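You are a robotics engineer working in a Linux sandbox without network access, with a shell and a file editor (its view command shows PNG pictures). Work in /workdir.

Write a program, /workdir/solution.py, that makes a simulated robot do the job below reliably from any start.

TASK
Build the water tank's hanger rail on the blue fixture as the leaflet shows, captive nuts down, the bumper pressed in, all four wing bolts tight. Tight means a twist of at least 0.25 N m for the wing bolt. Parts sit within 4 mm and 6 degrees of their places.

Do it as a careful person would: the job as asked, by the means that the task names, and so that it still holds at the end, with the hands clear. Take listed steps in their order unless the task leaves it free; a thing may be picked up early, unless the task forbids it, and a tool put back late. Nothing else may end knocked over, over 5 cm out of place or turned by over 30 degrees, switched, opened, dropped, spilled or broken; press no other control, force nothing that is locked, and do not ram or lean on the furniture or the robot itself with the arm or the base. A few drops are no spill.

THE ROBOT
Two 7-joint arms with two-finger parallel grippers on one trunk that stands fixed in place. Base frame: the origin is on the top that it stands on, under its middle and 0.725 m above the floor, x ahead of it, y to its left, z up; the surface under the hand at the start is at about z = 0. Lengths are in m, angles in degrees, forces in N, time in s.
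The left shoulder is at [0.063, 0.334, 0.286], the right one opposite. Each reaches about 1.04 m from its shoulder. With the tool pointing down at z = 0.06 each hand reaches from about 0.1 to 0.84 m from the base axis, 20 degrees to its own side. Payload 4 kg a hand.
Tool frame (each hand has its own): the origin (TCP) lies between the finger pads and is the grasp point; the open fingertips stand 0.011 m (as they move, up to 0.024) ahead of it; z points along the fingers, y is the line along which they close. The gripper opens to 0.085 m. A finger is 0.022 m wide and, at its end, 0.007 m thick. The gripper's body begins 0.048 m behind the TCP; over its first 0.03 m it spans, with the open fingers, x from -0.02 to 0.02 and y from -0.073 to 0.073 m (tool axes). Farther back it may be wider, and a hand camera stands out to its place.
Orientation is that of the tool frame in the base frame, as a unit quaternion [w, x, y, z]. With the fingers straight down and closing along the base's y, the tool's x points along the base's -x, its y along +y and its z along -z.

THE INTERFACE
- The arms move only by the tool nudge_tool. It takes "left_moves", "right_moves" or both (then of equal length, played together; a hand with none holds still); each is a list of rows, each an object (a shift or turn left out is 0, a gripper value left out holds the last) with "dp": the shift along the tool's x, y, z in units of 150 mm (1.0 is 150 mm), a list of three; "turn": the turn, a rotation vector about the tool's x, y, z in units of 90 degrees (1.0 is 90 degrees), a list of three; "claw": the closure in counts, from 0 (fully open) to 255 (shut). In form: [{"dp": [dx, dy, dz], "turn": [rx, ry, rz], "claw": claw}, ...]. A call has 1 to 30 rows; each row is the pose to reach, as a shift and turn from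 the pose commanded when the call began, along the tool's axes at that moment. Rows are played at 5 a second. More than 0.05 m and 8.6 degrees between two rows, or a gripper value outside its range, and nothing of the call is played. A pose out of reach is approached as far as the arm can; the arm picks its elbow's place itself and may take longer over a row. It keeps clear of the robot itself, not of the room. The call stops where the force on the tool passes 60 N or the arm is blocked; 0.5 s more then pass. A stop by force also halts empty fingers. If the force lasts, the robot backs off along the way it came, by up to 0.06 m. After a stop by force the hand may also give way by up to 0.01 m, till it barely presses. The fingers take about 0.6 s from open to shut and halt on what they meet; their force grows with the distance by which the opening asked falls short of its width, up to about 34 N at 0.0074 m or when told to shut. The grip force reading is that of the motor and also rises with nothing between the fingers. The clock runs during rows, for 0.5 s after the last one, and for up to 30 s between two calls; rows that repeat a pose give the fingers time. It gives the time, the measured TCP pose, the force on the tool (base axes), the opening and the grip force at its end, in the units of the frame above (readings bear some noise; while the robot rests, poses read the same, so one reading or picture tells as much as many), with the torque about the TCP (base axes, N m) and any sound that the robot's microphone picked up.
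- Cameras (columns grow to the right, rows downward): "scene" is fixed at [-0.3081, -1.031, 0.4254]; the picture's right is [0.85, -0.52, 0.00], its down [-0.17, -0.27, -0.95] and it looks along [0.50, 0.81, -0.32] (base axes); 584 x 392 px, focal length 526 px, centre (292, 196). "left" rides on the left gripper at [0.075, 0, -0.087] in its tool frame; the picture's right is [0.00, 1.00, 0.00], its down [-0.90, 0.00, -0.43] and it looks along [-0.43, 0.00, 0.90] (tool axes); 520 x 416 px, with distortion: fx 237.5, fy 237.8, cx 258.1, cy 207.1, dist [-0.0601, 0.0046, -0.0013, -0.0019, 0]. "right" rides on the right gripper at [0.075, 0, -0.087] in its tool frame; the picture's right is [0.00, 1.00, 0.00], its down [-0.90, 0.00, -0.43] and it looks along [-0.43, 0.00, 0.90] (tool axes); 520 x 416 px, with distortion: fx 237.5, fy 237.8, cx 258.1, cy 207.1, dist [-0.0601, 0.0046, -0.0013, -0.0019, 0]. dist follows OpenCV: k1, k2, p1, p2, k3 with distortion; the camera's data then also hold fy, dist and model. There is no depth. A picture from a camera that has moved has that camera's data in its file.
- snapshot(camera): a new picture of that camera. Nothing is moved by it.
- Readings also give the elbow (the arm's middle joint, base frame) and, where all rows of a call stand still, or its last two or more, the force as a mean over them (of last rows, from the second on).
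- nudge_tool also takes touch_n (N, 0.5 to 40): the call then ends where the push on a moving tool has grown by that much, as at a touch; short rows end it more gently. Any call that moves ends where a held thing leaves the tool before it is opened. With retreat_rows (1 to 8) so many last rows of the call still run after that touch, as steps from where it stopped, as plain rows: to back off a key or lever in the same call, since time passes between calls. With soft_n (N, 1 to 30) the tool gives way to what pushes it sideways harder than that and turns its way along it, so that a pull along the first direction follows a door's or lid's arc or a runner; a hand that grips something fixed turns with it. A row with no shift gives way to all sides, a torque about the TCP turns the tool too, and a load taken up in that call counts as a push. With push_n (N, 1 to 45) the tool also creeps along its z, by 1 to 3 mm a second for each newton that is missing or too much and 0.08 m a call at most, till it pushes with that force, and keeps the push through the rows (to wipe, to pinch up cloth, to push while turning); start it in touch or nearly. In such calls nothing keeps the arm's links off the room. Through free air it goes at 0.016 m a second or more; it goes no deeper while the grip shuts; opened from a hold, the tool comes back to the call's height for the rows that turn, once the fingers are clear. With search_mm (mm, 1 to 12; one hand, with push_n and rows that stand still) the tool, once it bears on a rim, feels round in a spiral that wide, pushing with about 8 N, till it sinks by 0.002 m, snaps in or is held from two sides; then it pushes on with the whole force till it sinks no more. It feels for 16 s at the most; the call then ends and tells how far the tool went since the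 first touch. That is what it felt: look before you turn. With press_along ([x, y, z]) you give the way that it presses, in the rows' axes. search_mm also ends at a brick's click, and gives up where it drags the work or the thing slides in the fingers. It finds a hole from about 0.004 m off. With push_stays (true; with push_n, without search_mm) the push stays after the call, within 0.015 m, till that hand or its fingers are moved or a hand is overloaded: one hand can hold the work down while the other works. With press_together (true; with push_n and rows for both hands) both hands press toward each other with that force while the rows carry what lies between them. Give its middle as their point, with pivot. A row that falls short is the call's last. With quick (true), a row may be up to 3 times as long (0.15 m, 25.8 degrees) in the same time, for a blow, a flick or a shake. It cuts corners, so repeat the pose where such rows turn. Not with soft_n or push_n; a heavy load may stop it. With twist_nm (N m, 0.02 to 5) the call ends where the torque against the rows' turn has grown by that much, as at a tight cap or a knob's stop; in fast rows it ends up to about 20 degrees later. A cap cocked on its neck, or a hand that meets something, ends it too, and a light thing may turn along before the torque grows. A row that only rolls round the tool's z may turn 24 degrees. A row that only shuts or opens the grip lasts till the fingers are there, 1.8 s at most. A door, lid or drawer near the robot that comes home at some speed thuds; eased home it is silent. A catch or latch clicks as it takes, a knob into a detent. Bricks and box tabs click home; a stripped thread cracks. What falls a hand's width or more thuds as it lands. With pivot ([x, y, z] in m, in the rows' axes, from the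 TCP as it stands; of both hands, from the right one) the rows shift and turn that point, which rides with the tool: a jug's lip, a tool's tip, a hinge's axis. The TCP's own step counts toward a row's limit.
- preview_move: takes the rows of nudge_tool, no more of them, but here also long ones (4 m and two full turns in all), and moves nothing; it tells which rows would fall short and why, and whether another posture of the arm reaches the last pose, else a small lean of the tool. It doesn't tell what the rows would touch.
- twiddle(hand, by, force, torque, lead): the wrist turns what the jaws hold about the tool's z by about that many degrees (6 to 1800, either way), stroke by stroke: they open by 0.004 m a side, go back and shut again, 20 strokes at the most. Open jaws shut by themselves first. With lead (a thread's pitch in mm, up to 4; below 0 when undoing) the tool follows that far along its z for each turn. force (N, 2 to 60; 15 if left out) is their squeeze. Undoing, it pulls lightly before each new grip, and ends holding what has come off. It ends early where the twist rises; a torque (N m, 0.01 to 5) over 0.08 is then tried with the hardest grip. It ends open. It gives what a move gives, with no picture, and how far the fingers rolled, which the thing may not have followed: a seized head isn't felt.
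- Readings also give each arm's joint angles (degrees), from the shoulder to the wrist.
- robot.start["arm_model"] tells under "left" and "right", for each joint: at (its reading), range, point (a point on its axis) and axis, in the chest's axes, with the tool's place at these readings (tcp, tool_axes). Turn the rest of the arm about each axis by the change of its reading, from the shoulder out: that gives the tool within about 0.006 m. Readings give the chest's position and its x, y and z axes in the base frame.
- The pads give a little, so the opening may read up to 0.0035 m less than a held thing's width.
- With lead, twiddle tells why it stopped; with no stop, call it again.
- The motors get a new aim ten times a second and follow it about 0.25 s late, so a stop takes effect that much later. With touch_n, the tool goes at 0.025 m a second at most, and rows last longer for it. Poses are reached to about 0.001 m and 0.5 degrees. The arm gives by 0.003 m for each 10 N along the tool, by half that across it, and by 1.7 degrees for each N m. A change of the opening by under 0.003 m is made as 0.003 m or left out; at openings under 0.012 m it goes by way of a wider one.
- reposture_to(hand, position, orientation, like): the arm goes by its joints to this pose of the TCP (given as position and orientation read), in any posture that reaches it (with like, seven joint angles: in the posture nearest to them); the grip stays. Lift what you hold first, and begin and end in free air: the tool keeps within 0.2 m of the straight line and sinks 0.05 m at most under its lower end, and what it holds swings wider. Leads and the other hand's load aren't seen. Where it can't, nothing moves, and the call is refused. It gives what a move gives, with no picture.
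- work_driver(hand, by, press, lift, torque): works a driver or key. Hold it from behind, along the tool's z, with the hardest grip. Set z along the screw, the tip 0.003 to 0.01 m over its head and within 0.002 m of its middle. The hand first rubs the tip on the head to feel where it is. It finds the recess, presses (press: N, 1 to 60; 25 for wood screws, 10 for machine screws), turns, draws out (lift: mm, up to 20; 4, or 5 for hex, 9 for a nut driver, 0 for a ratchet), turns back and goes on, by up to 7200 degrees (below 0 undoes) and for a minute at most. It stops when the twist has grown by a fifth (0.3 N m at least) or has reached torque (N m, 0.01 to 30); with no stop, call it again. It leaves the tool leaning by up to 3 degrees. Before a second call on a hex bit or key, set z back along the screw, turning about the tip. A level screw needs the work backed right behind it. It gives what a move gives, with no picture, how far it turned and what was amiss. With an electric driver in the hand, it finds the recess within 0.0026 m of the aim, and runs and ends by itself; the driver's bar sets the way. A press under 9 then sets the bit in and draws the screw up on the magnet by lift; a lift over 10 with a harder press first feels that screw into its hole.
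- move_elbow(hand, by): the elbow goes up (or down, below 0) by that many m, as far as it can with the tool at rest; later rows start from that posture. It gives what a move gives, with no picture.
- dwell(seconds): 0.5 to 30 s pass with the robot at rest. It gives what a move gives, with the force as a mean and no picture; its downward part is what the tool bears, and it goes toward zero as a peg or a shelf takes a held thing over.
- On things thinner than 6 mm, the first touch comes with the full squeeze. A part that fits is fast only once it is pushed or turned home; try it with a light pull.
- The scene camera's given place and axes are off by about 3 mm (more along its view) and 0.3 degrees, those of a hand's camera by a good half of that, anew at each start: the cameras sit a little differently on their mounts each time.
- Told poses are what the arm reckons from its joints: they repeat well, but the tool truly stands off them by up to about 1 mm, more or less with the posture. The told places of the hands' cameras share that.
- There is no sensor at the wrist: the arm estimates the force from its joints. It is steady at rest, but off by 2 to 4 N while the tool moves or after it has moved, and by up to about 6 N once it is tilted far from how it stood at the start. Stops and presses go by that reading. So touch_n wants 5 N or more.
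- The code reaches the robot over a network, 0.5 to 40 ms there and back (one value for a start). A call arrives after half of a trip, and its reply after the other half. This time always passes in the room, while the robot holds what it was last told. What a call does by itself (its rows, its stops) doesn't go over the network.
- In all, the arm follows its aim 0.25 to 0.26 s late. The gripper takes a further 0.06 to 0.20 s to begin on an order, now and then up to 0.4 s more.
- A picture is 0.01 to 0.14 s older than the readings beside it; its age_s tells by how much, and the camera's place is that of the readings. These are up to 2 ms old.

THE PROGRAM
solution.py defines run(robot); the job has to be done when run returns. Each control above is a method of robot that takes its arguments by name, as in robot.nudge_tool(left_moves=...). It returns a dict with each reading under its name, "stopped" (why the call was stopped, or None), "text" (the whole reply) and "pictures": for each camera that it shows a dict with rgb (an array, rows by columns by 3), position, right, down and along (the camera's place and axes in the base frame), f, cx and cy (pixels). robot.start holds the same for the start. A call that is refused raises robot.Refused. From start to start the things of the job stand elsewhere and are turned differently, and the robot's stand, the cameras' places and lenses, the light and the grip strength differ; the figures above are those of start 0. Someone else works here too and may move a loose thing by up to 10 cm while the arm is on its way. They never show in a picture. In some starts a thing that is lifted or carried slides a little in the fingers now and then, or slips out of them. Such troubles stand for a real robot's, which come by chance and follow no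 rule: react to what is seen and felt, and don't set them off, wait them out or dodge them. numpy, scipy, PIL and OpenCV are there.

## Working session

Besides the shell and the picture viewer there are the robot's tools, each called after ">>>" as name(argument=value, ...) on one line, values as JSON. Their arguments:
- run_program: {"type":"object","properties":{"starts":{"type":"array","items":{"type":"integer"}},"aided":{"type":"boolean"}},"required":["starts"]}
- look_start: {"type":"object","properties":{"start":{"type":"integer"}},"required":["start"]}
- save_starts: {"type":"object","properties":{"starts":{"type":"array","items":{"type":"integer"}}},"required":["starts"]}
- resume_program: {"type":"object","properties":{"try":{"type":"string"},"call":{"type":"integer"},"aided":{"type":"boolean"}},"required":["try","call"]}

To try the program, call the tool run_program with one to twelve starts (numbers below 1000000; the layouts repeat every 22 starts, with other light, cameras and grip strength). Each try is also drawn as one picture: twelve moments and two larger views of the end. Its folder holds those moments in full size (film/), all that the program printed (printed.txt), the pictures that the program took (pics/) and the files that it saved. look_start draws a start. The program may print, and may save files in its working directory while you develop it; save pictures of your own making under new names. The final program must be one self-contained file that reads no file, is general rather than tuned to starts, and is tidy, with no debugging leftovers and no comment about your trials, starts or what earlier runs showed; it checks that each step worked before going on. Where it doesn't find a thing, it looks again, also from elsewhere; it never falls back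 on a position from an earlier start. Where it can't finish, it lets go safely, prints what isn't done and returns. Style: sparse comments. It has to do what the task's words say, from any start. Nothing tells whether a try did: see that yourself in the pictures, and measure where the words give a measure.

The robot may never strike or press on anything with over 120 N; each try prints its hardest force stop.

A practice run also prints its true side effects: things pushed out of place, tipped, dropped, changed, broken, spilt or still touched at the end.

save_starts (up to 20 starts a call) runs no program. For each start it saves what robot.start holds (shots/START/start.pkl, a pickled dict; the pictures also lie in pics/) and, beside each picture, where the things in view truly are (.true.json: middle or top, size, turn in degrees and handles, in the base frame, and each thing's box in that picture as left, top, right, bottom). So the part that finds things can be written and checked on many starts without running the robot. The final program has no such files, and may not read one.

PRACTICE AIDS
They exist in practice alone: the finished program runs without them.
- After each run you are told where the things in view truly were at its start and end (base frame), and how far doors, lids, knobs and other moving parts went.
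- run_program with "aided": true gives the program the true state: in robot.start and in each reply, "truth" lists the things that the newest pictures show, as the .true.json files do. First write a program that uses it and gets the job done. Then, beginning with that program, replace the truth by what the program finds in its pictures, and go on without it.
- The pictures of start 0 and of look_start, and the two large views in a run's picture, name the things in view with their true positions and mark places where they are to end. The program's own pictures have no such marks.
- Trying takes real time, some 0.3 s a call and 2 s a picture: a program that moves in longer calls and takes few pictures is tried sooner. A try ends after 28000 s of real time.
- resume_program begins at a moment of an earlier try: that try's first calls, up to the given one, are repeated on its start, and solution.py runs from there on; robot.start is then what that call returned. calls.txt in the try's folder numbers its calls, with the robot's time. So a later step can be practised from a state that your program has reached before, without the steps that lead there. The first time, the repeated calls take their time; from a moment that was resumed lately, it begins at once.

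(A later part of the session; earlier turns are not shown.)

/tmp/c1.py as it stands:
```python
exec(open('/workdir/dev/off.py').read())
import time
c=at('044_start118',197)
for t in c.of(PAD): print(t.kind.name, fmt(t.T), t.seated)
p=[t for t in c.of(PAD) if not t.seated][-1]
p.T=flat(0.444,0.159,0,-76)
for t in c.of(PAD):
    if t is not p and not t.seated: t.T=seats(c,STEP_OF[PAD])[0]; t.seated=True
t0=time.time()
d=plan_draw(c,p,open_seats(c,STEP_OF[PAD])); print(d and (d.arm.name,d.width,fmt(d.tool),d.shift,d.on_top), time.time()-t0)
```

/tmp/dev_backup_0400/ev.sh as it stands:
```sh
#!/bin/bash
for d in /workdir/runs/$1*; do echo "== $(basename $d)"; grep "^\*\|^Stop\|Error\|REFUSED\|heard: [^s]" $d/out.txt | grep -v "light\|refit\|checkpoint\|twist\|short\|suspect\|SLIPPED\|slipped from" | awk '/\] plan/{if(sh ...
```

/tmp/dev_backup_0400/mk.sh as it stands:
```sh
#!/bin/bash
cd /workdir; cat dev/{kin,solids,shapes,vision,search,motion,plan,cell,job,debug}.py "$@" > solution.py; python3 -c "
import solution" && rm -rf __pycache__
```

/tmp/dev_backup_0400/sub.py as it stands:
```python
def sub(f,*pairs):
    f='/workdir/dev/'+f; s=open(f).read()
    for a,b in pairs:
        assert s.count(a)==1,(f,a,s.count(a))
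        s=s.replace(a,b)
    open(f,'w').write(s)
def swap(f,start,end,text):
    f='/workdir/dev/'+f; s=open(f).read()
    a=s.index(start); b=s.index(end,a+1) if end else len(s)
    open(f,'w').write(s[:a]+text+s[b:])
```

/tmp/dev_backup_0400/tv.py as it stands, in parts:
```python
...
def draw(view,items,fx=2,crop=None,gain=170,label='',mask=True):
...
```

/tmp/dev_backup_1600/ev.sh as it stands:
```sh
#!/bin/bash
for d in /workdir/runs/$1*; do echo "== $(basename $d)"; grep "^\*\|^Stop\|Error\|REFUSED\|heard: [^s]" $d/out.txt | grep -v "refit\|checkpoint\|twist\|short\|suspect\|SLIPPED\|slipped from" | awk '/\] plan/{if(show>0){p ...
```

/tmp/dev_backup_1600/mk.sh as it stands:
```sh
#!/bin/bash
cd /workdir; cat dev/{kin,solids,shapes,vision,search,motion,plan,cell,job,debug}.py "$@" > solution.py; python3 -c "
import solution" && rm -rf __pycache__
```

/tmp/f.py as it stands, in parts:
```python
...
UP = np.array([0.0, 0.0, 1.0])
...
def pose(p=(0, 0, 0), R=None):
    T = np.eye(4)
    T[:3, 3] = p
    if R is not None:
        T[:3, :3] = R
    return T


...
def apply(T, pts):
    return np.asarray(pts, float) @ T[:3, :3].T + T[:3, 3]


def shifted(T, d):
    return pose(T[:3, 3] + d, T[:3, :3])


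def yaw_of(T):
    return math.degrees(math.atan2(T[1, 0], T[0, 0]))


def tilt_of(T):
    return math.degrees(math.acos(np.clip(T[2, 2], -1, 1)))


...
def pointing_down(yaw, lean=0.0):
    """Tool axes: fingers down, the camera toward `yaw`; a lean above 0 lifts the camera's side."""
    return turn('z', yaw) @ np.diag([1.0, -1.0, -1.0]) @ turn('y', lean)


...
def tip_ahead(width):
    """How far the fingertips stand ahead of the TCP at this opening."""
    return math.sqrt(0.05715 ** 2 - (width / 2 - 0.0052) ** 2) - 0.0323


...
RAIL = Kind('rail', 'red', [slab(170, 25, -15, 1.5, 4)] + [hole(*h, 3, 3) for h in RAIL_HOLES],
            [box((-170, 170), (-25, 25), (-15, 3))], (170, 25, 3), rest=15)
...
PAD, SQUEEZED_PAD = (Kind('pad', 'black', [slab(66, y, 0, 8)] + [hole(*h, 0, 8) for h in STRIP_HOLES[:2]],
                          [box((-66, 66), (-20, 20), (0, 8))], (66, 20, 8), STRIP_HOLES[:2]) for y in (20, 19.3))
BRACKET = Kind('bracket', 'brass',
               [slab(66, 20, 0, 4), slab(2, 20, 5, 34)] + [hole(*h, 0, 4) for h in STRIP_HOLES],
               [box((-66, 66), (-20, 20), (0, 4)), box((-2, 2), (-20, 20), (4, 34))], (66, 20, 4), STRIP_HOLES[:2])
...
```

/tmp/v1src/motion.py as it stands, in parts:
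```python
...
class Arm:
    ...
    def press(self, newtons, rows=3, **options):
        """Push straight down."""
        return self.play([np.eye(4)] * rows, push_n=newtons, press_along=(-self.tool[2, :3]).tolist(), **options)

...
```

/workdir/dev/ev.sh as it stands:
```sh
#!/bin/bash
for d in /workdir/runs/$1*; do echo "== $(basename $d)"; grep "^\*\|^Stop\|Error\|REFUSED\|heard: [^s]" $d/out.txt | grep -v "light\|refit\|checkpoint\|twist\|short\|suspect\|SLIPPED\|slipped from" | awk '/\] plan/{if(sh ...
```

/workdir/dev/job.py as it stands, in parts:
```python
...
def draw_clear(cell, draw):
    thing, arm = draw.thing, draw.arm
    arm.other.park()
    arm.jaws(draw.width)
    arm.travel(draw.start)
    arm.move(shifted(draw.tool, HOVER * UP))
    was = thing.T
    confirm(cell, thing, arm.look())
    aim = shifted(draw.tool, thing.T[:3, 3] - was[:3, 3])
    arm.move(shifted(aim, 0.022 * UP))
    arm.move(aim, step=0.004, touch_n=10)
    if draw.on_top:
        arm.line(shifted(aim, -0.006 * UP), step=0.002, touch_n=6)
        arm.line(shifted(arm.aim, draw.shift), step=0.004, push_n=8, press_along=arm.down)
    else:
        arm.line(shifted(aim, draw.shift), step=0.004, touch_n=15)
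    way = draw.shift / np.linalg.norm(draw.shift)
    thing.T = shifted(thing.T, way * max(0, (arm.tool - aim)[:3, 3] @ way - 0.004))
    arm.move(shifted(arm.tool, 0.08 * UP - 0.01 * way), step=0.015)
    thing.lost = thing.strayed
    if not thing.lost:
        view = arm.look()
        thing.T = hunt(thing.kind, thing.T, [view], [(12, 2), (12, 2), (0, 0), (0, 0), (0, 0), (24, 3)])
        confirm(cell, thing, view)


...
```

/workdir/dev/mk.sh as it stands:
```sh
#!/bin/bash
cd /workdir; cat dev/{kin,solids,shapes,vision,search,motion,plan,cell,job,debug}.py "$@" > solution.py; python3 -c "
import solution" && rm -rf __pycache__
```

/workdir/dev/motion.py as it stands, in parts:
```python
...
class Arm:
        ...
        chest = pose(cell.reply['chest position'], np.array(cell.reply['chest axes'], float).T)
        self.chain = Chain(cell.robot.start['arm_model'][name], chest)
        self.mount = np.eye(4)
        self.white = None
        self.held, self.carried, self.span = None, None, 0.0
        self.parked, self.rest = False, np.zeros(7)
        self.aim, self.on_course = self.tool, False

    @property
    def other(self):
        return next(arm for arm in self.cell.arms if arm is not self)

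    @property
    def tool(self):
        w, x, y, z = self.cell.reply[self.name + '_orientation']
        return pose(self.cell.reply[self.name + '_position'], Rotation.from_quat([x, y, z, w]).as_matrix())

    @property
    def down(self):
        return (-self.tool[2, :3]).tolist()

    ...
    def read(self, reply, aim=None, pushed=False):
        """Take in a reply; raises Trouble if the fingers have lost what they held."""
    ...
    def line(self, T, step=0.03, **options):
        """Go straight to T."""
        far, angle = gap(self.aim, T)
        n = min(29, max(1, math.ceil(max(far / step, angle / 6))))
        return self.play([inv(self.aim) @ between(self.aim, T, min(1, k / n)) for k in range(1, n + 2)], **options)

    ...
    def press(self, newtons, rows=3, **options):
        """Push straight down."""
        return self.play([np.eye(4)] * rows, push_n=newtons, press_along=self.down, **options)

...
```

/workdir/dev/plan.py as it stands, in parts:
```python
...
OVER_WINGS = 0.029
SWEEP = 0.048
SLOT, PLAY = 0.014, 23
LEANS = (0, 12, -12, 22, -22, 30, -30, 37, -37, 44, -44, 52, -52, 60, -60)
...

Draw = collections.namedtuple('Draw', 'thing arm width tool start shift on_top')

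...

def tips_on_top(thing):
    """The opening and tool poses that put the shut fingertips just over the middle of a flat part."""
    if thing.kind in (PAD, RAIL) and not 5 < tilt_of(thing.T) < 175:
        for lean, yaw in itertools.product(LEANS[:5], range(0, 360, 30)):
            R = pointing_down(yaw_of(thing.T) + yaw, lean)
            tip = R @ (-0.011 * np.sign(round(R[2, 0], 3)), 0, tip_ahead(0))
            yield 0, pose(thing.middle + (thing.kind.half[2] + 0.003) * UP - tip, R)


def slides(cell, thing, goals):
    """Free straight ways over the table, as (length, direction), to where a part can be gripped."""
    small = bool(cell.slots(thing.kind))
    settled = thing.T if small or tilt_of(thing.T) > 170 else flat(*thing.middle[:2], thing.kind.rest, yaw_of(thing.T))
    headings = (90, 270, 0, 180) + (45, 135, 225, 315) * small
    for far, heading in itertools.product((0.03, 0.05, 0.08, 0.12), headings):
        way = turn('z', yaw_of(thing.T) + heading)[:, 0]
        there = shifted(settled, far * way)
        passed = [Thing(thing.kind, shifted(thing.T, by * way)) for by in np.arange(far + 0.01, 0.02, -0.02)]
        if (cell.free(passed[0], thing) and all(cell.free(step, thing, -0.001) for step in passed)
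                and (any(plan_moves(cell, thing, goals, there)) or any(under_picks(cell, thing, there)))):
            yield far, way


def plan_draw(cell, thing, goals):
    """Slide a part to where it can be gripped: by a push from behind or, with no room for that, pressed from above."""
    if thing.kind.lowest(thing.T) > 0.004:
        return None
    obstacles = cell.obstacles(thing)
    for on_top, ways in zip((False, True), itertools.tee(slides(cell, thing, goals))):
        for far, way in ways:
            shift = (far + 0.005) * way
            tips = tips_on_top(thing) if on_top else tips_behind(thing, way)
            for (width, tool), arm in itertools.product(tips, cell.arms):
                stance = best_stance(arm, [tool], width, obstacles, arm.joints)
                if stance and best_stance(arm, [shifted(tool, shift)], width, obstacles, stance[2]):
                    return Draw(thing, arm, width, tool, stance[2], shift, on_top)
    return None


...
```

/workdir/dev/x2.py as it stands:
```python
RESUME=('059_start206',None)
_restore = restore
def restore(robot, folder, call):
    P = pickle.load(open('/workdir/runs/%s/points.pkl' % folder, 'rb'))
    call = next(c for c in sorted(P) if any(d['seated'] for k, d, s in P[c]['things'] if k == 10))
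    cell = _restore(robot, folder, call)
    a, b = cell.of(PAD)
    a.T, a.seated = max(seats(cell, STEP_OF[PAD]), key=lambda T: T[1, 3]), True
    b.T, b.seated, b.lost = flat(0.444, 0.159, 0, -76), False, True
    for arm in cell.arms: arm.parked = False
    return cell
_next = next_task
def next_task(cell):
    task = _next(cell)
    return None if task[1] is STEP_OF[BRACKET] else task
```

```bash
cd /workdir; dev/ev.sh 060 170; grep -A16 "\] draw" runs/060_start206/out.txt | cut -c1-220 | head -70
```

```text
== 060_start206
[c215 p5] found pad (442.9 160.1 0.0|103.8 t0.0) met 0.98 views 3 [1.1 -1.1 0.0 y0 t0]
[c215 p5] draw pad (442.9 160.1 0.0|103.8 t0.0) left (442.9 160.1 35.6|-166.2 t180.0) [-0.034 -0.008  0.   ]
[c248 p12] found pad (439.7 159.5 0.0|104.9 t0.0) met 0.99 views 3 [0.3 -0.5 0.0 y0 t0]
[c248 p12] draw pad (439.7 159.5 0.0|104.9 t0.0) left (439.7 159.5 35.6|-165.1 t180.0) [-0.034 -0.009  0.   ]
[c281 p19] found pad (429.4 154.8 0.0|102.6 t0.0) met 0.99 views 3 [0.6 -0.8 0.0 y-1 t0]
[c281 p19] draw pad (429.4 154.8 0.0|102.6 t0.0) left (456.0 160.7 25.5|-167.4 t158.0) [-0.034 -0.008  0.   ]
[c311 p26] found pad (398.9 148.0 0.0|102.4 t0.0) met 0.99 views 3 [1.1 -1.0 -0.0 y-0 t0]
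[c311 p26] plan pad left lean 0 grip 40 from (398.9 148.0 0.0|102.4 t0.0) to (210.5 -274.2 49.0|90.2 t0.0)
[c327 p28] searched -0.0009
* [c215 p5] draw pad (442.9 160.1 0.0|103.8 t0.0) left (442.9 160.1 35.6|-166.2 t180.0) [-0.034 -0.008  0.   ]
  c216 t732 nudge l  p[461.5, 127.5, 127.8] f[1.0, 0.0, -1.0] m[-0.02, 0.32, 0.19] w0.0 g22  
  c217 t733 nudge l  p[461.6, 127.5, 142.2] f[1.0, 0.0, -2.0] m[0.01, 0.3, 0.14] w0.0 g22  
  c218 t739 repos l  p[442.9, 160.1, 147.9] f[1.0, 0.0, -1.0] m[0.11, 0.25, 0.24] w0.0 g22  
  c219 t740 nudge l  p[443.0, 160.4, 80.4] f[0.0, -0.0, 0.0] m[-0.19, 0.18, 0.35] w0.0 g22  
* [c220 p6] refit pad (443.3 160.1 0.0|103.8 t0.0) d(0.4 -0.0 0.0|0.0 0.0 0.0) met 0.98 n0 truth-est[0.7 -1.1 0.0 y0 t0]
  c221 t741 nudge l  p[443.2, 160.2, 57.0] f[1.0, 0.0, 0.0] m[-0.07, 0.26, 0.29] w0.0 g22  
  c222 t743 nudge l {'touch_n': 10} p[443.6, 160.0, 35.5] f[-0.0, 0.0, 0.0] m[-0.01, -0.17, 0.42] w0.0 g22  
  c223 t745 nudge l {'touch_n': 6} p[443.7, 160.1, 32.3] f[0.0, -0.0, 0.0] m[0.23, 0.13, 0.34] w0.0 g22 STOP stopped in row 5 (left hand): the force on the tool changed by as much as was asked 
  c224 t747 nudge l {'push_n': 8} p[412.9, 151.8, 32.2] f[4.0, 1.0, 10.0] m[0.23, 0.4, 0.21] w0.0 g21  
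  c225 t749 nudge l  p[419.6, 153.9, 107.6] f[-0.0, 0.0, 1.0] m[0.02, -0.02, -0.09] w0.0 g22  
  c226 t750 nudge l  p[423.1, 153.8, 112.3] f[-1.0, 0.0, 1.0] m[0.01, -0.23, 0.12] w0.0 g22  
  c227 t751 nudge l  p[422.8, 154.5, 111.8] f[-0.0, 0.0, 1.0] m[0.3, -0.06, 0.23] w0.0 g22  
* checkpoint 227
  c228 t752 nudge l  p[422.2, 154.5, 142.1] f[-1.0, 0.0, -1.0] m[-0.02, -0.08, 0.0] w0.0 g22  
  c229 t754 nudge l  p[422.3, 154.4, 142.2] f[-1.0, 0.0, -2.0] m[-0.02, -0.11, 0.02] w85.2 g0  
  c230 t755 repos l  p[346.6, 153.6, 178.2] f[1.0, -0.0, -2.0] m[0.19, 0.08, 0.15] w85.2 g0  
--
* [c248 p12] draw pad (439.7 159.5 0.0|104.9 t0.0) left (439.7 159.5 35.6|-165.1 t180.0) [-0.034 -0.009  0.   ]
  c249 t842 nudge l  p[458.2, 127.2, 126.9] f[-0.0, -0.0, 1.0] m[-0.02, -0.01, 0.24] w0.0 g25  
  c250 t843 nudge l  p[458.5, 127.1, 143.0] f[1.0, -1.0, -1.0] m[0.29, 0.16, -0.12] w0.0 g25  
  c251 t850 repos l  p[439.3, 159.5, 147.7] f[2.0, -1.0, -2.0] m[0.13, 0.28, 0.19] w0.0 g25  
  c252 t851 nudge l  p[439.7, 159.6, 80.6] f[0.0, 0.0, 0.0] m[-0.13, 0.25, 0.27] w0.0 g25  
* [c253 p13] refit pad (440.4 159.7 0.0|104.9 t0.0) d(0.7 0.2 0.0|0.0 0.0 -0.0) met 0.98 n0 truth-est[-0.4 -0.7 0.0 y0 t0]
  c254 t852 nudge l  p[439.9, 159.4, 57.4] f[-1.0, 1.0, -0.0] m[-0.22, 0.0, 0.25] w0.0 g25  
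  c255 t854 nudge l {'touch_n': 10} p[440.1, 159.4, 35.4] f[-0.0, -0.0, 0.0] m[0.18, -0.07, 0.38] w0.0 g25  
  c256 t856 nudge l {'touch_n': 6} p[440.5, 159.2, 32.4] f[-0.0, -0.0, -0.0] m[0.17, -0.04, 0.32] w0.0 g25 STOP stopped in row 5 (left hand): the force on the tool changed by as much as was asked 
  c257 t858 nudge l {'push_n': 8} p[409.5, 150.1, 32.0] f[5.0, 2.0, 8.0] m[0.12, 0.17, 0.26] w0.0 g21  
  c258 t860 nudge l  p[416.9, 153.1, 108.3] f[-0.0, -1.0, -1.0] m[0.22, 0.01, -0.01] w0.0 g25  
  c259 t861 nudge l  p[419.4, 152.8, 111.4] f[-1.0, -0.0, -1.0] m[-0.07, -0.18, 0.03] w0.0 g25  
  c260 t862 nudge l  p[419.2, 152.2, 112.4] f[-0.0, -1.0, -0.0] m[0.07, -0.05, 0.03] w0.0 g25  
* checkpoint 260
  c261 t863 nudge l  p[418.8, 152.2, 141.9] f[2.0, 0.0, -2.0] m[0.03, 0.37, -0.04] w0.0 g25  
  c262 t864 nudge l  p[418.8, 152.2, 141.7] f[2.0, 0.0, -2.0] m[0.05, 0.35, -0.03] w85.2 g0  
  c263 t865 repos l  p[342.8, 152.4, 178.5] f[2.0, -0.0, -2.0] m[0.31, 0.0, -0.02] w85.2 g0  
--
* [c281 p19] draw pad (429.4 154.8 0.0|102.6 t0.0) left (456.0 160.7 25.5|-167.4 t158.0) [-0.034 -0.008  0.   ]
  c282 t950 nudge l  p[448.1, 122.0, 126.7] f[-0.0, 2.0, -0.0] m[-0.19, 0.05, 0.21] w60.4 g0  
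  c283 t951 nudge l  p[448.0, 122.2, 138.3] f[-0.0, -0.0, -2.0] m[0.06, 0.05, 0.04] w60.4 g0  
  c284 t955 repos l  p[455.9, 160.9, 147.6] f[0.0, -1.0, -1.0] m[0.24, 0.01, 0.08] w60.4 g0  
  c285 t956 nudge l  p[455.6, 160.9, 70.8] f[0.0, 1.0, 0.0] m[-0.03, 0.11, 0.17] w60.4 g0  
* [c286 p20] refit pad (429.0 155.0 0.0|102.6 t0.0) d(-0.4 0.3 0.0|0.0 0.0 -0.0) met 1.00 n0 truth-est[1.0 -1.0 0.0 y-1 t0]
  c287 t957 nudge l  p[455.2, 161.7, 47.6] f[-0.0, -1.0, -1.0] m[0.18, -0.11, 0.16] w60.4 g0  
  c288 t959 nudge l {'touch_n': 10} p[455.4, 161.3, 25.3] f[1.0, -1.0, -0.0] m[0.2, 0.01, 0.23] w60.4 g0  
  c289 t962 nudge l {'touch_n': 15} p[421.3, 153.4, 26.3] f[2.0, -1.0, -0.0] m[0.16, 0.06, 0.12] w60.4 g0  
  c290 t963 nudge l  p[431.0, 155.8, 106.3] f[-1.0, -2.0, -3.0] m[0.25, -0.44, 0.42] w60.4 g0  
* checkpoint 290
  c291 t964 nudge l  p[431.4, 156.0, 139.1] f[-0.0, -2.0, -2.0] m[0.15, -0.16, 0.08] w60.4 g0  
  c292 t966 nudge l  p[431.4, 155.9, 139.0] f[-0.0, -3.0, -2.0] m[0.18, -0.15, 0.1] w85.2 g0  
  c293 t969 repos l  p[328.5, 147.8, 178.5] f[1.0, 1.0, -2.0] m[0.15, 0.01, 0.09] w85.2 g0  
  c296 t981 repos l  p[433.2, 209.0, 178.3] f[-2.0, 1.0, 0.0] m[-0.27, -0.22, 0.14] w85.2 g0  
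  c299 t988 repos l  p[432.9, 87.2, 178.0] f[1.0, 2.0, -1.0] m[-0.22, 0.41, 0.11] w85.2 g0  
* [c301 p23] light 2.0668411 1.3026612
```

```bash
cd /workdir; cat > /tmp/e2.py <<'E'
exec(open('/workdir/dev/sub.py').read())
swap('plan.py', "def tips_on_top(", "def slides(", '''def tips_in_holes(thing):
    """The opening and tool poses that hook a corner of each fingertip into one of a strip's large holes."""
    if thing.kind in (RAIL, PAD, BRACKET) and tilt_of(thing.T) < 5:
        for lean, side in itertools.product((30, -30), (90, 270)):
            R = pointing_down(yaw_of(thing.T) + side, lean)
            corner = R @ (-0.011 * np.sign(R[2, 0]), 0, tip_ahead(HOOKS))
            sunk = apply(thing.T, (0, 0, thing.kind.face[2] / 1000 - 0.003)) - 0.0034 * R[:, 2] * (1, 1, 0)
            yield HOOKS, pose(sunk - corner, R)


''')
sub('plan.py',
("tool start shift on_top')", "tool start shift')"),
("by a push from behind or, with no room for that, pressed from above.", "pushed from behind or, with no room for that, drawn by its holes."),
("for on_top, ways in zip(", "for hooked, ways in zip("),
("tips_on_top(thing) if on_top else", "tips_in_holes(thing) if hooked else"),
("stance[2], shift, on_top)", "stance[2], shift)"),
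("SWEEP = 0.048\n", "SWEEP, HOOKS = 0.048, 0.083\n"))
sub('job.py',
("""    if draw.on_top:
        arm.line(shifted(aim, -0.006 * UP), step=0.002, touch_n=6)
        arm.line(shifted(arm.aim, draw.shift), step=0.004, push_n=8, press_along=arm.down)
    else:
        arm.line(shifted(aim, draw.shift), step=0.004, touch_n=15)
""", """    arm.line(shifted(aim, draw.shift), step=0.004, touch_n=15)
"""))
sub('motion.py',
("press_along=self.down, **options)", "press_along=(-self.tool[2, :3]).tolist(), **options)"),
("""    @property
    def down(self):
        return (-self.tool[2, :3]).tolist()

""", ""))
E
python3 /tmp/e2.py; python3 dev/fin.py /tmp/f.py; dev/mk.sh; sed -i 's/,d.on_top//' /tmp/c1.py; python3 /tmp/c1.py; dev/mk.sh dev/x2.py
```

```text
undefined set()
2204 lines
pad (337.1 45.8 0.0|79.3 t0.0) False
pad (210.2 -94.7 49.0|90.1 t0.0) True
('left', 0.083, '(445.8 159.5 20.8|14.0 t150.0)', array([-0.03396035, -0.00846727,  0.        ])) 2.187180280685425
```

>>> resume_program(try="056_start206", call=252, aided=true)

```text
start 206: the program ran to its end; ended at 911 s after 90 calls; force stops 0; side effects: none; picture: runs/061_start206/film.png
truly, at the start (base frame, m): welded anchor plate middle [0.165, 0.221, 0.021], turned -90.0 degrees; welded anchor plate middle [0.166, 0.131, 0.021], turned -90.0 degrees; welded anchor plate middle [0.245, 0.221, 0.021], turned -90.0 degrees; welded anchor plate middle [0.246, 0.131, 0.021], turned -90.0 degrees; channel rail middle [0.335, -0.22, 0.009], turned -80.0 degrees; rubber pad middle [0.336, 0.046, 0.004], turned -101.0 degrees; strap bracket middle [0.262, -0.54, 0.017], turned -97.0 degrees; rubber pad middle [0.432, 0.073, 0.004], turned -83.0 degrees; strap bracket middle [0.379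, -0.503, 0.017], turned -94.0 degrees; flanged bush middle [0.123, -0.445, 0.03], turned -112.0 degrees; flanged bush middle [0.103, -0.495, 0.03], turned -112.0 degrees; flanged bush middle [0.083, -0.545, 0.03], turned -112.0 degrees; flanged bush middle [0.063, -0.595, 0.03], turned -112.0 degrees; wing bolt middle [0.181, -0.468, 0.036], turned -112.0 degrees; wing bolt middle [0.161, -0.518, 0.036], turned -112.0 degrees; wing bolt middle [0.14, -0.568, 0.036], turned -112.0 degrees
truly, at the end (base frame, m): welded anchor plate middle [0.21, -0.23, 0.037], turned -90.0 degrees; channel rail middle [0.21, -0.186, 0.04], turned -90.0 degrees; rubber pad middle [0.21, -0.096, 0.053], turned -90.0 degrees; strap bracket middle [0.262, -0.54, 0.017], turned -97.0 degrees; rubber pad middle [0.21, -0.274, 0.053], turned -90.0 degrees; strap bracket middle [0.379, -0.503, 0.017], turned -94.0 degrees; flanged bush middle [0.123, -0.445, 0.03], turned -112.0 degrees; flanged bush middle [0.103, -0.495, 0.03], turned -112.0 degrees; flanged bush middle [0.083, -0.545, 0.03], turned -112.0 degrees; flanged bush middle [0.063, -0.595, 0.03], turned -112.0 degrees; wing bolt middle [0.181, -0.468, 0.036], turned -112.0 degrees; wing bolt middle [0.161, -0.518, 0.036], turned -112.0 degrees; wing bolt middle [0.14, -0.568, 0.036], turned -112.0 degrees; wing bolt middle [0.12, -0.618, 0.036], turned -112.0 degrees; rubber bumper middle [0.21, -0.186, 0.054], turned 63.0 degrees; parts board middle [0.121, -0.531, 0.015], turned -112.0 degrees
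['2 x bracket not in place', '4 x bush not in place', '4 x wing bolt not in place', '4 x wing bolt not tight', '1 x rail not down on the fixture']
```

```bash
cd /workdir; dev/ev.sh 061 170; grep -A11 "\] draw" runs/061_start206/out.txt | cut -c1-200 | head -40
```

```text
== 061_start206
[c215 p5] found pad (442.9 160.1 0.0|103.8 t0.0) met 0.98 views 3 [1.1 -1.1 0.0 y0 t0]
[c215 p5] draw pad (442.9 160.1 0.0|103.8 t0.0) left (444.8 160.6 20.8|13.8 t150.0) [-0.034 -0.008  0.   ]
[c248 p12] found pad (414.2 152.8 0.0|103.9 t0.0) met 0.98 views 3 [0.8 -0.8 0.0 y0 t0]
[c248 p12] plan pad left lean -22 grip 40 from (414.2 152.8 0.0|103.9 t0.0) to (210.5 -274.2 49.0|90.2 t0.0)
* [c215 p5] draw pad (442.9 160.1 0.0|103.8 t0.0) left (444.8 160.6 20.8|13.8 t150.0) [-0.034 -0.008  0.   ]
  c216 t731 nudge l  p[461.5, 127.5, 126.8] f[2.0, 0.0, -1.0] m[0.04, 0.41, 0.17] w84.8 g0  
  c217 t734 repos l  p[487.8, -42.7, 262.7] f[2.0, -2.0, -0.0] m[0.3, 0.24, 0.15] w84.8 g0  
  c218 t739 repos l  p[444.8, 160.3, 147.9] f[1.0, -2.0, -2.0] m[0.44, -0.06, 0.37] w84.8 g0  
  c219 t740 nudge l  p[444.7, 160.5, 65.4] f[-1.0, -2.0, 0.0] m[0.13, -0.06, 0.42] w84.8 g0  
* [c220 p6] refit pad (443.0 163.7 0.0|104.0 t0.0) d(0.1 3.5 0.0|0.0 0.0 0.1) met 0.96 n0 truth-est[1.0 -4.7 0.0 y0 t0]
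  c221 t742 nudge l  p[445.0, 163.8, 43.0] f[0.0, -2.0, -2.0] m[0.43, 0.01, 0.32] w84.8 g0  
  c222 t744 nudge l {'touch_n': 10} p[444.9, 164.1, 20.8] f[-1.0, -2.0, -0.0] m[0.19, -0.37, 0.52] w84.8 g0  
  c223 t746 nudge l {'touch_n': 15} p[412.9, 155.7, 23.1] f[3.0, -2.0, 3.0] m[0.46, -0.24, 0.07] w82.5 g0  
  c224 t748 nudge l  p[420.9, 158.2, 101.0] f[-1.0, -2.0, -4.0] m[0.36, -0.57, 0.1] w81.9 g0  
  c225 t749 nudge l  p[423.0, 158.2, 102.7] f[-2.0, -3.0, -3.0] m[0.39, -0.52, 0.2] w81.9 g0  
  c226 t750 nudge l  p[423.0, 158.1, 102.7] f[-1.0, -3.0, -2.0] m[0.32, -0.37, 0.16] w81.9 g0  
```

```bash
cd /workdir; python3 dev/fin.py /tmp/final_v2.py; dev/mk.sh
```

```text
undefined set()
2204 lines
```

>>> run_program(starts=[208,213,211,158,163,170], aided=true)

```text
start 208: the program ran to its end; ended at 1610 s after 859 calls; force stops 0; side effects: none; picture: runs/062_start208/film.png
truly, at the start (base frame, m): welded anchor plate middle [0.172, 0.234, 0.021], turned -112.0 degrees; welded anchor plate middle [0.139, 0.15, 0.021], turned -112.0 degrees; welded anchor plate middle [0.247, 0.204, 0.021], turned -112.0 degrees; welded anchor plate middle [0.214, 0.12, 0.021], turned -112.0 degrees; channel rail middle [0.341, -0.182, 0.009], turned -82.0 degrees; rubber pad middle [0.331, 0.154, 0.004], turned -94.0 degrees; strap bracket middle [0.268, -0.543, 0.017], turned -91.0 degrees; rubber pad middle [0.413, 0.148, 0.004], turned -79.0 degrees; strap bracket middle [0.37, -0.442, 0.017], turned -71.0 degrees; flanged bush middle [0.083, -0.415, 0.03], turned -105.0 degrees; flanged bush middle [0.068, -0.467, 0.03], turned -105.0 degrees; flanged bush middle [0.054, -0.519, 0.03], turned -105.0 degrees; flanged bush middle [0.04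, -0.571, 0.03], turned -105.0 degrees; wing bolt middle [0.142, -0.431, 0.036], turned -105.0 degrees; wing bolt middle [0.128, -0.483, 0.036], turned -105.0 degrees; wing bolt middle [0.114, -0.535, 0.036], turned -105.0 degrees
truly, at the end (base frame, m): channel rail middle [0.21, -0.185, 0.04], turned -90.0 degrees; rubber pad middle [0.21, -0.276, 0.053], turned 90.0 degrees; strap bracket middle [0.21, -0.275, 0.074], turned -90.0 degrees; rubber pad middle [0.211, -0.094, 0.053], turned -90.0 degrees; strap bracket middle [0.211, -0.095, 0.074], turned 90.0 degrees; flanged bush middle [0.21, -0.32, 0.06], turned -131.0 degrees; flanged bush middle [0.21, -0.23, 0.06], turned -44.0 degrees; flanged bush middle [0.211, -0.14, 0.06], turned -78.0 degrees; flanged bush middle [0.21, -0.05, 0.06], turned -113.0 degrees; wing bolt middle [0.211, -0.319, 0.064], turned -73.0 degrees; wing bolt middle [0.211, -0.23, 0.064], turned -39.0 degrees; wing bolt middle [0.211, -0.14, 0.064], turned -38.0 degrees; wing bolt middle [0.211, -0.05, 0.064], turned -75.0 degrees; rubber bumper middle [0.21, -0.185, 0.054], turned 116.0 degrees; parts board middle [0.09, -0.501, 0.015], turned -105.0 degrees; parts board middle [0.291, -0.671, 0.008], turned -64.0 degrees
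The hanger rail is built; its wing bolts took 0.68, 0.58, 0.74, 0.60 N m.

start 213: the program ran to its end; ended at 1731 s after 899 calls; force stops 0; side effects: none; picture: runs/062_start213/film.png
truly, at the start (base frame, m): welded anchor plate middle [0.142, 0.2, 0.021], turned -92.0 degrees; welded anchor plate middle [0.139, 0.11, 0.021], turned -92.0 degrees; channel rail middle [0.335, -0.217, 0.009], turned -93.0 degrees; rubber pad middle [0.277, 0.149, 0.004], turned -102.0 degrees; strap bracket middle [0.245, -0.498, 0.017], turned -85.0 degrees; rubber pad middle [0.372, 0.189, 0.004], turned -72.0 degrees; strap bracket middle [0.322, -0.49, 0.017], turned -97.0 degrees; flanged bush middle [0.05, -0.453, 0.03], turned -68.0 degrees; flanged bush middle [0.07, -0.503, 0.03], turned -68.0 degrees; flanged bush middle [0.091, -0.553, 0.03], turned -68.0 degrees; flanged bush middle [0.111, -0.603, 0.03], turned -68.0 degrees; wing bolt middle [0.107, -0.43, 0.036], turned -68.0 degrees; wing bolt middle [0.128, -0.48, 0.036], turned -68.0 degrees; wing bolt middle [0.148, -0.53, 0.036], turned -68.0 degrees; wing bolt middle [0.168, -0.58, 0.036], turned -68.0 degrees; rubber bumper middle [0.201, -0.676, 0.021], turned -107.0 degrees
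truly, at the end (base frame, m): channel rail middle [0.21, -0.185, 0.04], turned -90.0 degrees; rubber pad middle [0.21, -0.094, 0.053], turned -91.0 degrees; strap bracket middle [0.209, -0.275, 0.074], turned -90.0 degrees; rubber pad middle [0.209, -0.275, 0.053], turned 90.0 degrees; strap bracket middle [0.21, -0.095, 0.074], turned -91.0 degrees; flanged bush middle [0.209, -0.32, 0.06], turned -15.0 degrees; flanged bush middle [0.209, -0.229, 0.06], turned 13.0 degrees; flanged bush middle [0.211, -0.05, 0.06], turned 103.0 degrees; flanged bush middle [0.209, -0.14, 0.06], turned -45.0 degrees; wing bolt middle [0.209, -0.32, 0.064], turned -76.0 degrees; wing bolt middle [0.21, -0.23, 0.064], turned -34.0 degrees; wing bolt middle [0.21, -0.139, 0.064], turned -37.0 degrees; wing bolt middle [0.21, -0.05, 0.064], turned 7.0 degrees; rubber bumper middle [0.21, -0.185, 0.054], turned 90.0 degrees; parts board middle [0.201, -0.675, 0.008], turned -107.0 degrees; parts board middle [0.107, -0.517, 0.015], turned -68.0 degrees
The hanger rail is built; its wing bolts took 0.73, 0.55, 0.53, 0.61 N m.

start 211: the program ran to its end; ended at 1546 s after 841 calls; force stops 0; side effects: none; picture: runs/062_start211/film.png
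truly, at the start (base frame, m): welded anchor plate middle [0.147, 0.175, 0.021], turned -96.0 degrees; welded anchor plate middle [0.138, 0.086, 0.021], turned -96.0 degrees; welded anchor plate middle [0.227, 0.167, 0.021], turned -96.0 degrees; welded anchor plate middle [0.218, 0.077, 0.021], turned -96.0 degrees; channel rail middle [0.344, -0.199, 0.009], turned -89.0 degrees; rubber pad middle [0.304, 0.145, 0.004], turned -90.0 degrees; strap bracket middle [0.25, -0.505, 0.017], turned -103.0 degrees; rubber pad middle [0.394, 0.094, 0.004], turned -107.0 degrees; strap bracket middle [0.368, -0.453, 0.017], turned -88.0 degrees; flanged bush middle [0.039, -0.46, 0.03], turned -66.0 degrees; flanged bush middle [0.061, -0.51, 0.03], turned -66.0 degrees; flanged bush middle [0.083, -0.559, 0.03], turned -66.0 degrees; flanged bush middle [0.105, -0.608, 0.03], turned -66.0 degrees; wing bolt middle [0.095, -0.435, 0.036], turned -66.0 degrees; wing bolt middle [0.117, -0.484, 0.036], turned -66.0 degrees; wing bolt middle [0.14, -0.534, 0.036], turned -66.0 degrees
truly, at the end (base frame, m): channel rail middle [0.21, -0.184, 0.04], turned -90.0 degrees; rubber pad middle [0.211, -0.094, 0.053], turned -90.0 degrees; strap bracket middle [0.21, -0.275, 0.074], turned -90.0 degrees; rubber pad middle [0.21, -0.275, 0.053], turned -90.0 degrees; strap bracket middle [0.21, -0.094, 0.074], turned -90.0 degrees; flanged bush middle [0.21, -0.32, 0.06], turned -23.0 degrees; flanged bush middle [0.21, -0.23, 0.06], turned -8.0 degrees; flanged bush middle [0.21, -0.14, 0.06], turned -44.0 degrees; wing bolt middle [0.209, -0.32, 0.064], turned -75.0 degrees; wing bolt middle [0.21, -0.23, 0.064], turned -56.0 degrees; wing bolt middle [0.21, -0.14, 0.064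], turned -37.0 degrees; wing bolt middle [0.211, -0.05, 0.064], turned 147.0 degrees; rubber bumper middle [0.21, -0.184, 0.054], turned 55.0 degrees; parts board middle [0.099, -0.522, 0.015], turned -66.0 degrees; carton of tank straps middle [0.565, 0.225, 0.05], turned -92.0 degrees; parts board middle [0.182, 0.126, 0.012], turned -96.0 degrees
The hanger rail is built; its wing bolts took 0.68, 0.64, 0.64, 0.58 N m.

start 158: the program ran to its end; ended at 1668 s after 852 calls; force stops 0; side effects: none; picture: runs/062_start158/film.png
truly, at the start (base frame, m): welded anchor plate middle [0.143, 0.584, 0.021], turned -99.0 degrees; welded anchor plate middle [0.129, 0.495, 0.021], turned -99.0 degrees; welded anchor plate middle [0.222, 0.572, 0.021], turned -99.0 degrees; welded anchor plate middle [0.208, 0.483, 0.021], turned -99.0 degrees; channel rail middle [0.307, 0.249, 0.009], turned -86.0 degrees; rubber pad middle [0.319, 0.528, 0.004], turned -76.0 degrees; strap bracket middle [0.331, -0.067, 0.017], turned -73.0 degrees; rubber pad middle [0.416, 0.525, 0.004], turned -116.0 degrees; strap bracket middle [0.421, -0.109, 0.017], turned -82.0 degrees; flanged bush middle [0.175, -0.054, 0.03], turned -101.0 degrees; flanged bush middle [0.165, -0.107, 0.03], turned -101.0 degrees; flanged bush middle [0.155, -0.16, 0.03], turned -101.0 degrees; flanged bush middle [0.145, -0.213, 0.03], turned -101.0 degrees; wing bolt middle [0.236, -0.066, 0.036], turned -101.0 degrees; wing bolt middle [0.226, -0.119, 0.036], turned -101.0 degrees; wing bolt middle [0.216, -0.172, 0.036], turned -101.0 degrees
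truly, at the end (base frame, m): channel rail middle [0.21, 0.215, 0.04], turned -90.0 degrees; rubber pad middle [0.21, 0.305, 0.053], turned 90.0 degrees; strap bracket middle [0.21, 0.125, 0.074], turned -90.0 degrees; rubber pad middle [0.21, 0.125, 0.053], turned -90.0 degrees; strap bracket middle [0.21, 0.305, 0.074], turned -90.0 degrees; flanged bush middle [0.211, 0.26, 0.06], turned -75.0 degrees; flanged bush middle [0.21, 0.081, 0.06], turned -114.0 degrees; flanged bush middle [0.211, 0.169, 0.06], turned -133.0 degrees; wing bolt middle [0.21, 0.17, 0.064], turned -87.0 degrees; wing bolt middle [0.211, 0.26, 0.064], turned -77.0 degrees; wing bolt middle [0.211, 0.35, 0.064], turned 128.0 degrees; wing bolt middle [0.21, 0.08, 0.064], turned -159.0 degrees; rubber bumper middle [0.21, 0.215, 0.054], turned -101.0 degrees; parts board middle [0.176, 0.533, 0.012], turned -99.0 degrees; parts board middle [0.335, -0.189, 0.008], turned -102.0 degrees; carton of hose clips middle [0.565, -0.205, 0.055], turned -85.0 degrees
The hanger rail is built; its wing bolts took 0.64, 0.65, 0.64, 0.64 N m.

start 163: the program ran to its end; ended at 2277 s after 1068 calls; force stops 0; side effects: none; picture: runs/062_start163/film.png
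truly, at the start (base frame, m): welded anchor plate middle [0.074, 0.611, 0.021], turned -123.0 degrees; welded anchor plate middle [0.025, 0.536, 0.021], turned -123.0 degrees; welded anchor plate middle [0.141, 0.567, 0.021], turned -123.0 degrees; welded anchor plate middle [0.092, 0.492, 0.021], turned -123.0 degrees; channel rail middle [0.305, 0.191, 0.009], turned -88.0 degrees; rubber pad middle [0.295, 0.571, 0.004], turned -70.0 degrees; strap bracket middle [0.309, -0.099, 0.017], turned -70.0 degrees; rubber pad middle [0.416, 0.517, 0.004], turned -111.0 degrees; strap bracket middle [0.416, -0.109, 0.017], turned -79.0 degrees; flanged bush middle [0.121, -0.061, 0.03], turned -80.0 degrees; flanged bush middle [0.131, -0.114, 0.03], turned -80.0 degrees; flanged bush middle [0.141, -0.167, 0.03], turned -80.0 degrees; flanged bush middle [0.15, -0.22, 0.03], turned -80.0 degrees; wing bolt middle [0.182, -0.05, 0.036], turned -80.0 degrees; wing bolt middle [0.192, -0.103, 0.036], turned -80.0 degrees; wing bolt middle [0.202, -0.156, 0.036], turned -80.0 degrees
truly, at the end (base frame, m): channel rail middle [0.209, 0.216, 0.047], turned -90.0 degrees; rubber pad middle [0.21, 0.305, 0.06], turned -90.0 degrees; strap bracket middle [0.212, 0.125, 0.081], turned -89.0 degrees; rubber pad middle [0.21, 0.124, 0.06], turned -89.0 degrees; strap bracket middle [0.213, 0.306, 0.081], turned -90.0 degrees; flanged bush middle [0.211, 0.35, 0.068], turned -134.0 degrees; flanged bush middle [0.212, 0.261, 0.068], turned -133.0 degrees; flanged bush middle [0.211, 0.17, 0.068], turned -104.0 degrees; flanged bush middle [0.212, 0.08, 0.067], turned -103.0 degrees; wing bolt middle [0.213, 0.261, 0.071], turned -84.0 degrees; wing bolt middle [0.212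, 0.17, 0.071], turned -76.0 degrees; wing bolt middle [0.211, 0.35, 0.071], turned 112.0 degrees; wing bolt middle [0.214, 0.08, 0.071], turned 168.0 degrees; rubber bumper middle [0.211, 0.216, 0.061], turned 5.0 degrees; parts board middle [0.083, 0.551, 0.012], turned -123.0 degrees; parts board middle [0.341, -0.25, 0.008], turned -101.0 degrees
Stopped: too many tries with a wing bolt

start 170: the program ran to its end; ended at 2100 s after 987 calls; force stops 0; side effects: none; picture: runs/062_start170/film.png
truly, at the start (base frame, m): welded anchor plate middle [0.143, 0.601, 0.021], turned -104.0 degrees; welded anchor plate middle [0.122, 0.513, 0.021], turned -104.0 degrees; welded anchor plate middle [0.221, 0.582, 0.021], turned -104.0 degrees; welded anchor plate middle [0.2, 0.494, 0.021], turned -104.0 degrees; channel rail middle [0.319, 0.191, 0.009], turned -91.0 degrees; rubber pad middle [0.323, 0.503, 0.004], turned -78.0 degrees; strap bracket middle [0.309, -0.098, 0.017], turned -95.0 degrees; rubber pad middle [0.4, 0.542, 0.004], turned -95.0 degrees; strap bracket middle [0.409, -0.117, 0.017], turned -103.0 degrees; flanged bush middle [0.122, -0.059, 0.03], turned -75.0 degrees; flanged bush middle [0.137, -0.111, 0.03], turned -75.0 degrees; flanged bush middle [0.151, -0.163, 0.03], turned -75.0 degrees; flanged bush middle [0.165, -0.215, 0.03], turned -75.0 degrees; wing bolt middle [0.182, -0.042, 0.036], turned -75.0 degrees; wing bolt middle [0.197, -0.094, 0.036], turned -75.0 degrees; wing bolt middle [0.211, -0.146, 0.036], turned -75.0 degrees
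truly, at the end (base frame, m): channel rail middle [0.21, 0.215, 0.04], turned -90.0 degrees; rubber pad middle [0.209, 0.305, 0.053], turned -90.0 degrees; strap bracket middle [0.21, 0.125, 0.074], turned -89.0 degrees; rubber pad middle [0.21, 0.125, 0.053], turned -89.0 degrees; strap bracket middle [0.21, 0.305, 0.074], turned 90.0 degrees; flanged bush middle [0.21, 0.351, 0.06], turned -134.0 degrees; flanged bush middle [0.21, 0.26, 0.06], turned -135.0 degrees; flanged bush middle [0.209, 0.17, 0.06], turned -87.0 degrees; flanged bush middle [0.21, 0.08, 0.06], turned -66.0 degrees; wing bolt middle [0.21, 0.26, 0.064], turned -58.0 degrees; wing bolt middle [0.21, 0.35, 0.064], turned 114.0 degrees; wing bolt middle [0.209, 0.08, 0.064], turned -75.0 degrees; wing bolt middle [0.209, 0.17, 0.064], turned -85.0 degrees; rubber bumper middle [0.21, 0.215, 0.054], turned -128.0 degrees; parts board middle [0.171, 0.547, 0.012], turned -104.0 degrees; parts board middle [0.307, -0.245, 0.008], turned -113.0 degrees
The hanger rail is built; its wing bolts took 0.79, 0.66, 0.64, 0.70 N m.
```

```bash
cd /workdir; dev/ev.sh 062 130 | grep -v "wings\|square"
```

```text
== 062_start158
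[c295 p54] plan bush right lean -12 grip 24 from (163.8 -107.8 30.0|79.5 t0.0) to (209.9 349.5 61.0|-30.0 t0.0)
[c425 p74] plan wing bolt right lean 0 grip 4 from (224.8 -119.1 41.0|79.5 t0.0) to (210.0 259.5 78.0|120.0 t0.0)
[c468 p79] plan wing bolt right lean 0 grip 4 from (234.6 -66.0 41.0|79.5 t0.0) to (210.0 169.5 78.0|120.0 t0.0)
[c505 p84] plan wing bolt left lean 0 grip 4 from (205.1 -225.3 41.0|79.5 t0.0) to (210.0 79.5 78.0|45.0 t0.0)
[c845 p97] proud -0.0000
== 062_start163
[c62 p15] searched 0.0001
[c79 p19] plan plate left lean -30 grip 40 from (93.3 492.7 25.0|56.9 t0.0) to (209.5 259.8 41.0|-89.8 t0.0)
[c148 p32] found plate (72.7 613.6 25.3|55.6 t0.0) met 0.83 views 3 [-0.7 0.4 -0.5 y-1 t0]
[c148 p32] plan plate left lean -12 grip 40 from (72.7 613.6 25.3|55.6 t0.0) to (210.0 79.8 41.0|-89.8 t0.0)
[c223 p45] TROUBLE a pad has shifted
[c223 p45] plan pad left lean -30 grip 40 from (291.5 573.6 0.0|110.5 t0.0) to (209.4 304.8 49.0|90.2 t0.0)
[c239 p47] searched -0.0019
[c255 p51] plan pad left lean -22 grip 40 from (417.1 515.6 0.0|69.0 t0.0) to (209.9 124.8 49.0|90.2 t0.0)
[c354 p68] plan bush right lean -12 grip 24 from (129.9 -114.2 30.0|100.2 t0.0) to (209.5 259.8 61.0|45.2 t0.0)
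[c484 p92] TROUBLE a wing bolt does not lie right
[c504 p98] found wing bolt (209.7 348.5 78.0|149.5 t0.0) met 0.65 views 3 [0.3 0.5 0.0 y0 t0]
[c531 p100] plan wing bolt right lean 0 grip 4 from (190.9 -103.2 41.0|100.2 t0.0) to (209.7 169.8 78.0|120.2 t0.0)
[c568 p105] plan wing bolt left lean 0 grip 4 from (210.0 -209.5 41.0|100.2 t0.0) to (210.0 79.8 78.0|135.2 t0.0)
  c581 t1340 repos l  p[224.8, 13.7, 216.1] f[1.0, -1.0, 1.0] m[0.22, -0.29, -0.13] w0.0 g26 STOP stopped (left hand): the held th
[c604 p112] found wing bolt (265.6 -36.3 9.0|90.2 t101.2) met 0.70 views 3 [-79.7 -13.6 26.1 y11 t0]
[c614 p115] found wing bolt (265.4 -36.4 8.9|90.9 t101.5) met 0.68 views 3 [-79.5 -13.4 26.1 y10 t0]
[c615 p115] plan wing bolt right lean 80 grip 8 from (265.6 -36.3 9.0|90.2 t101.2) to (370.0 -124.9 253.5|-169.9 t10.0)
[c615 p115] relay wing bolt left lean 12 grip 4 from (265.6 -36.3 9.0|90.2 t101.2) to (210.0 79.8 78.0|-179.8 t0.0)
[c678 p121] plan wing bolt right lean 0 grip 4 from (181.3 -50.1 41.0|100.2 t0.0) to (209.5 259.8 78.0|90.2 t0.0)
[c1008 p134] proud 0.0070
[c1036 p138] TROUBLE a wing bolt turns without getting tight
[c1050 p140] TROUBLE a wing bolt turns without getting tight
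[c1063 p142] TROUBLE a wing bolt turns without getting tight
[c1063 p142] EXC Traceback (most recent call last):
Stopped: too many tries with a wing bolt
== 062_start170
[c113 p26] found plate (141.9 600.4 25.8|76.1 t0.0) met 0.93 views 3 [0.1 -0.4 -1.1 y-0 t0]
[c113 p26] plan plate left lean 0 grip 40 from (141.9 600.4 25.8|76.1 t0.0) to (209.4 79.7 41.0|-90.0 t0.0)
[c144 p33] found plate (141.4 600.9 25.7|75.8 t0.0) met 0.91 views 3 [0.6 -0.9 -1.0 y0 t0]
[c144 p33] plan plate left lean -22 grip 40 from (141.4 600.9 25.7|75.8 t0.0) to (209.4 79.7 41.0|-90.0 t0.0)
[c249 p50] searched -0.0000
[c252 p51] plan pad left lean -12 grip 40 from (399.5 542.2 0.0|85.3 t0.0) to (209.4 124.7 49.0|90.0 t0.0)
[c269 p53] searched -0.0002
[c283 p57] plan bracket right lean 0 grip 4 from (407.8 -117.4 0.0|77.1 t0.0) to (209.5 304.7 57.0|-90.0 t0.0)
[c350 p68] plan bush right lean 12 grip 24 from (120.4 -59.2 30.0|105.4 t0.0) to (209.5 349.7 61.0|45.0 t0.0)
[c469 p90] found wing bolt (210.1 -147.2 39.6|105.9 t0.0) met 0.70 views 3 [0.9 0.2 1.4 y0 t0]
[c469 p90] plan wing bolt left lean 0 grip 4 from (210.1 -147.2 39.6|105.9 t0.0) to (209.4 79.7 78.0|90.0 t0.0)
[c502 p97] found wing bolt (210.4 -147.8 39.6|104.9 t0.0) met 0.68 views 3 [0.6 0.8 1.4 y0 t0]
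[c512 p100] found wing bolt (208.4 -149.3 40.2|-63.9 t160.7) met 0.47 views 3 [1.2 3.2 -8.9 y-11 t0]
[c512 p100] plan wing bolt right lean 12 grip 4 from (210.4 -147.8 39.6|104.9 t0.0) to (209.4 79.7 78.0|150.0 t0.0)
[c549 p105] plan wing bolt right lean -12 grip 4 from (194.5 -94.8 41.0|105.4 t0.0) to (209.5 349.7 78.0|-30.0 t0.0)
[c591 p110] plan wing bolt left lean -12 grip 4 from (223.2 -198.9 41.0|105.4 t0.0) to (209.4 169.7 78.0|135.0 t0.0)
[c634 p115] plan wing bolt right lean 0 grip 4 from (180.2 -42.7 41.0|105.4 t0.0) to (209.4 259.7 78.0|150.0 t0.0)
[c980 p128] proud -0.0006
== 062_start208
[c301 p54] plan bush right lean -37 grip 24 from (82.3 -415.1 30.0|74.9 t0.0) to (210.6 -319.6 61.0|60.0 t0.0)
[c426 p74] plan wing bolt right lean -22 grip 4 from (128.0 -483.4 41.0|74.9 t0.0) to (210.5 -229.6 78.0|165.0 t0.0)
[c471 p79] plan wing bolt right lean -12 grip 4 from (113.9 -535.5 41.0|74.9 t0.0) to (210.4 -139.6 78.0|165.0 t0.0)
[c511 p84] plan wing bolt right lean -12 grip 4 from (99.8 -587.7 41.0|74.9 t0.0) to (210.3 -49.6 78.0|135.0 t0.0)
[c853 p97] proud -0.0004
== 062_start211
[c297 p54] plan bush right lean -30 grip 24 from (38.1 -460.3 30.0|114.0 t0.0) to (210.0 -319.7 61.0|179.8 t0.0)
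[c422 p74] plan wing bolt right lean -22 grip 4 from (116.7 -484.4 41.0|114.0 t0.0) to (210.3 -229.7 78.0|164.8 t0.0)
[c467 p79] plan wing bolt right lean 0 grip 4 from (160.6 -583.1 41.0|114.0 t0.0) to (210.8 -49.7 78.0|-0.2 t0.0)
[c509 p84] plan wing bolt right lean -12 grip 4 from (138.6 -533.8 41.0|114.0 t0.0) to (210.5 -139.7 78.0|164.8 t0.0)
[c835 p97] proud -0.0005
== 062_start213
[c176 p33] searched 0.0037
[c180 p34] plan pad left lean 0 grip 40 from (373.7 188.4 0.0|108.0 t0.0) to (210.4 -275.2 49.0|-89.9 t0.0)
[c300 p54] plan bush right lean -30 grip 24 from (48.1 -453.3 30.0|112.1 t0.0) to (210.5 -320.2 61.0|165.1 t0.0)
  c345 t692 repos r  p[331.4, -340.6, 165.1] f[-0.0, -2.0, 1.0] m[0.27, -0.09, 0.01] w0.0 g23 STOP stopped (right hand): the held 
[c366 p67] found bush (329.4 -346.7 9.0|0.0 t1.0) met 0.76 views 3 [1.6 -0.3 1.5 y15 t0]
[c366 p67] plan bush right lean 0 grip 24 from (329.4 -346.7 9.0|0.0 t1.0) to (209.9 -50.2 61.0|75.1 t0.0)
[c457 p81] plan wing bolt right lean -22 grip 4 from (125.9 -480.0 41.0|112.1 t0.0) to (210.3 -230.2 78.0|165.1 t0.0)
[c474 p83] searched 0.0312
[c481 p84] searched 0.0039
[c510 p87] plan wing bolt right lean -12 grip 4 from (146.2 -530.1 41.0|112.1 t0.0) to (210.1 -140.2 78.0|165.1 t0.0)
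[c550 p92] plan wing bolt right lean 0 grip 4 from (166.5 -580.1 41.0|112.1 t0.0) to (209.9 -50.2 78.0|-134.9 t0.0)
[c567 p94] searched -0.0001
[c893 p105] proud -0.0000
```

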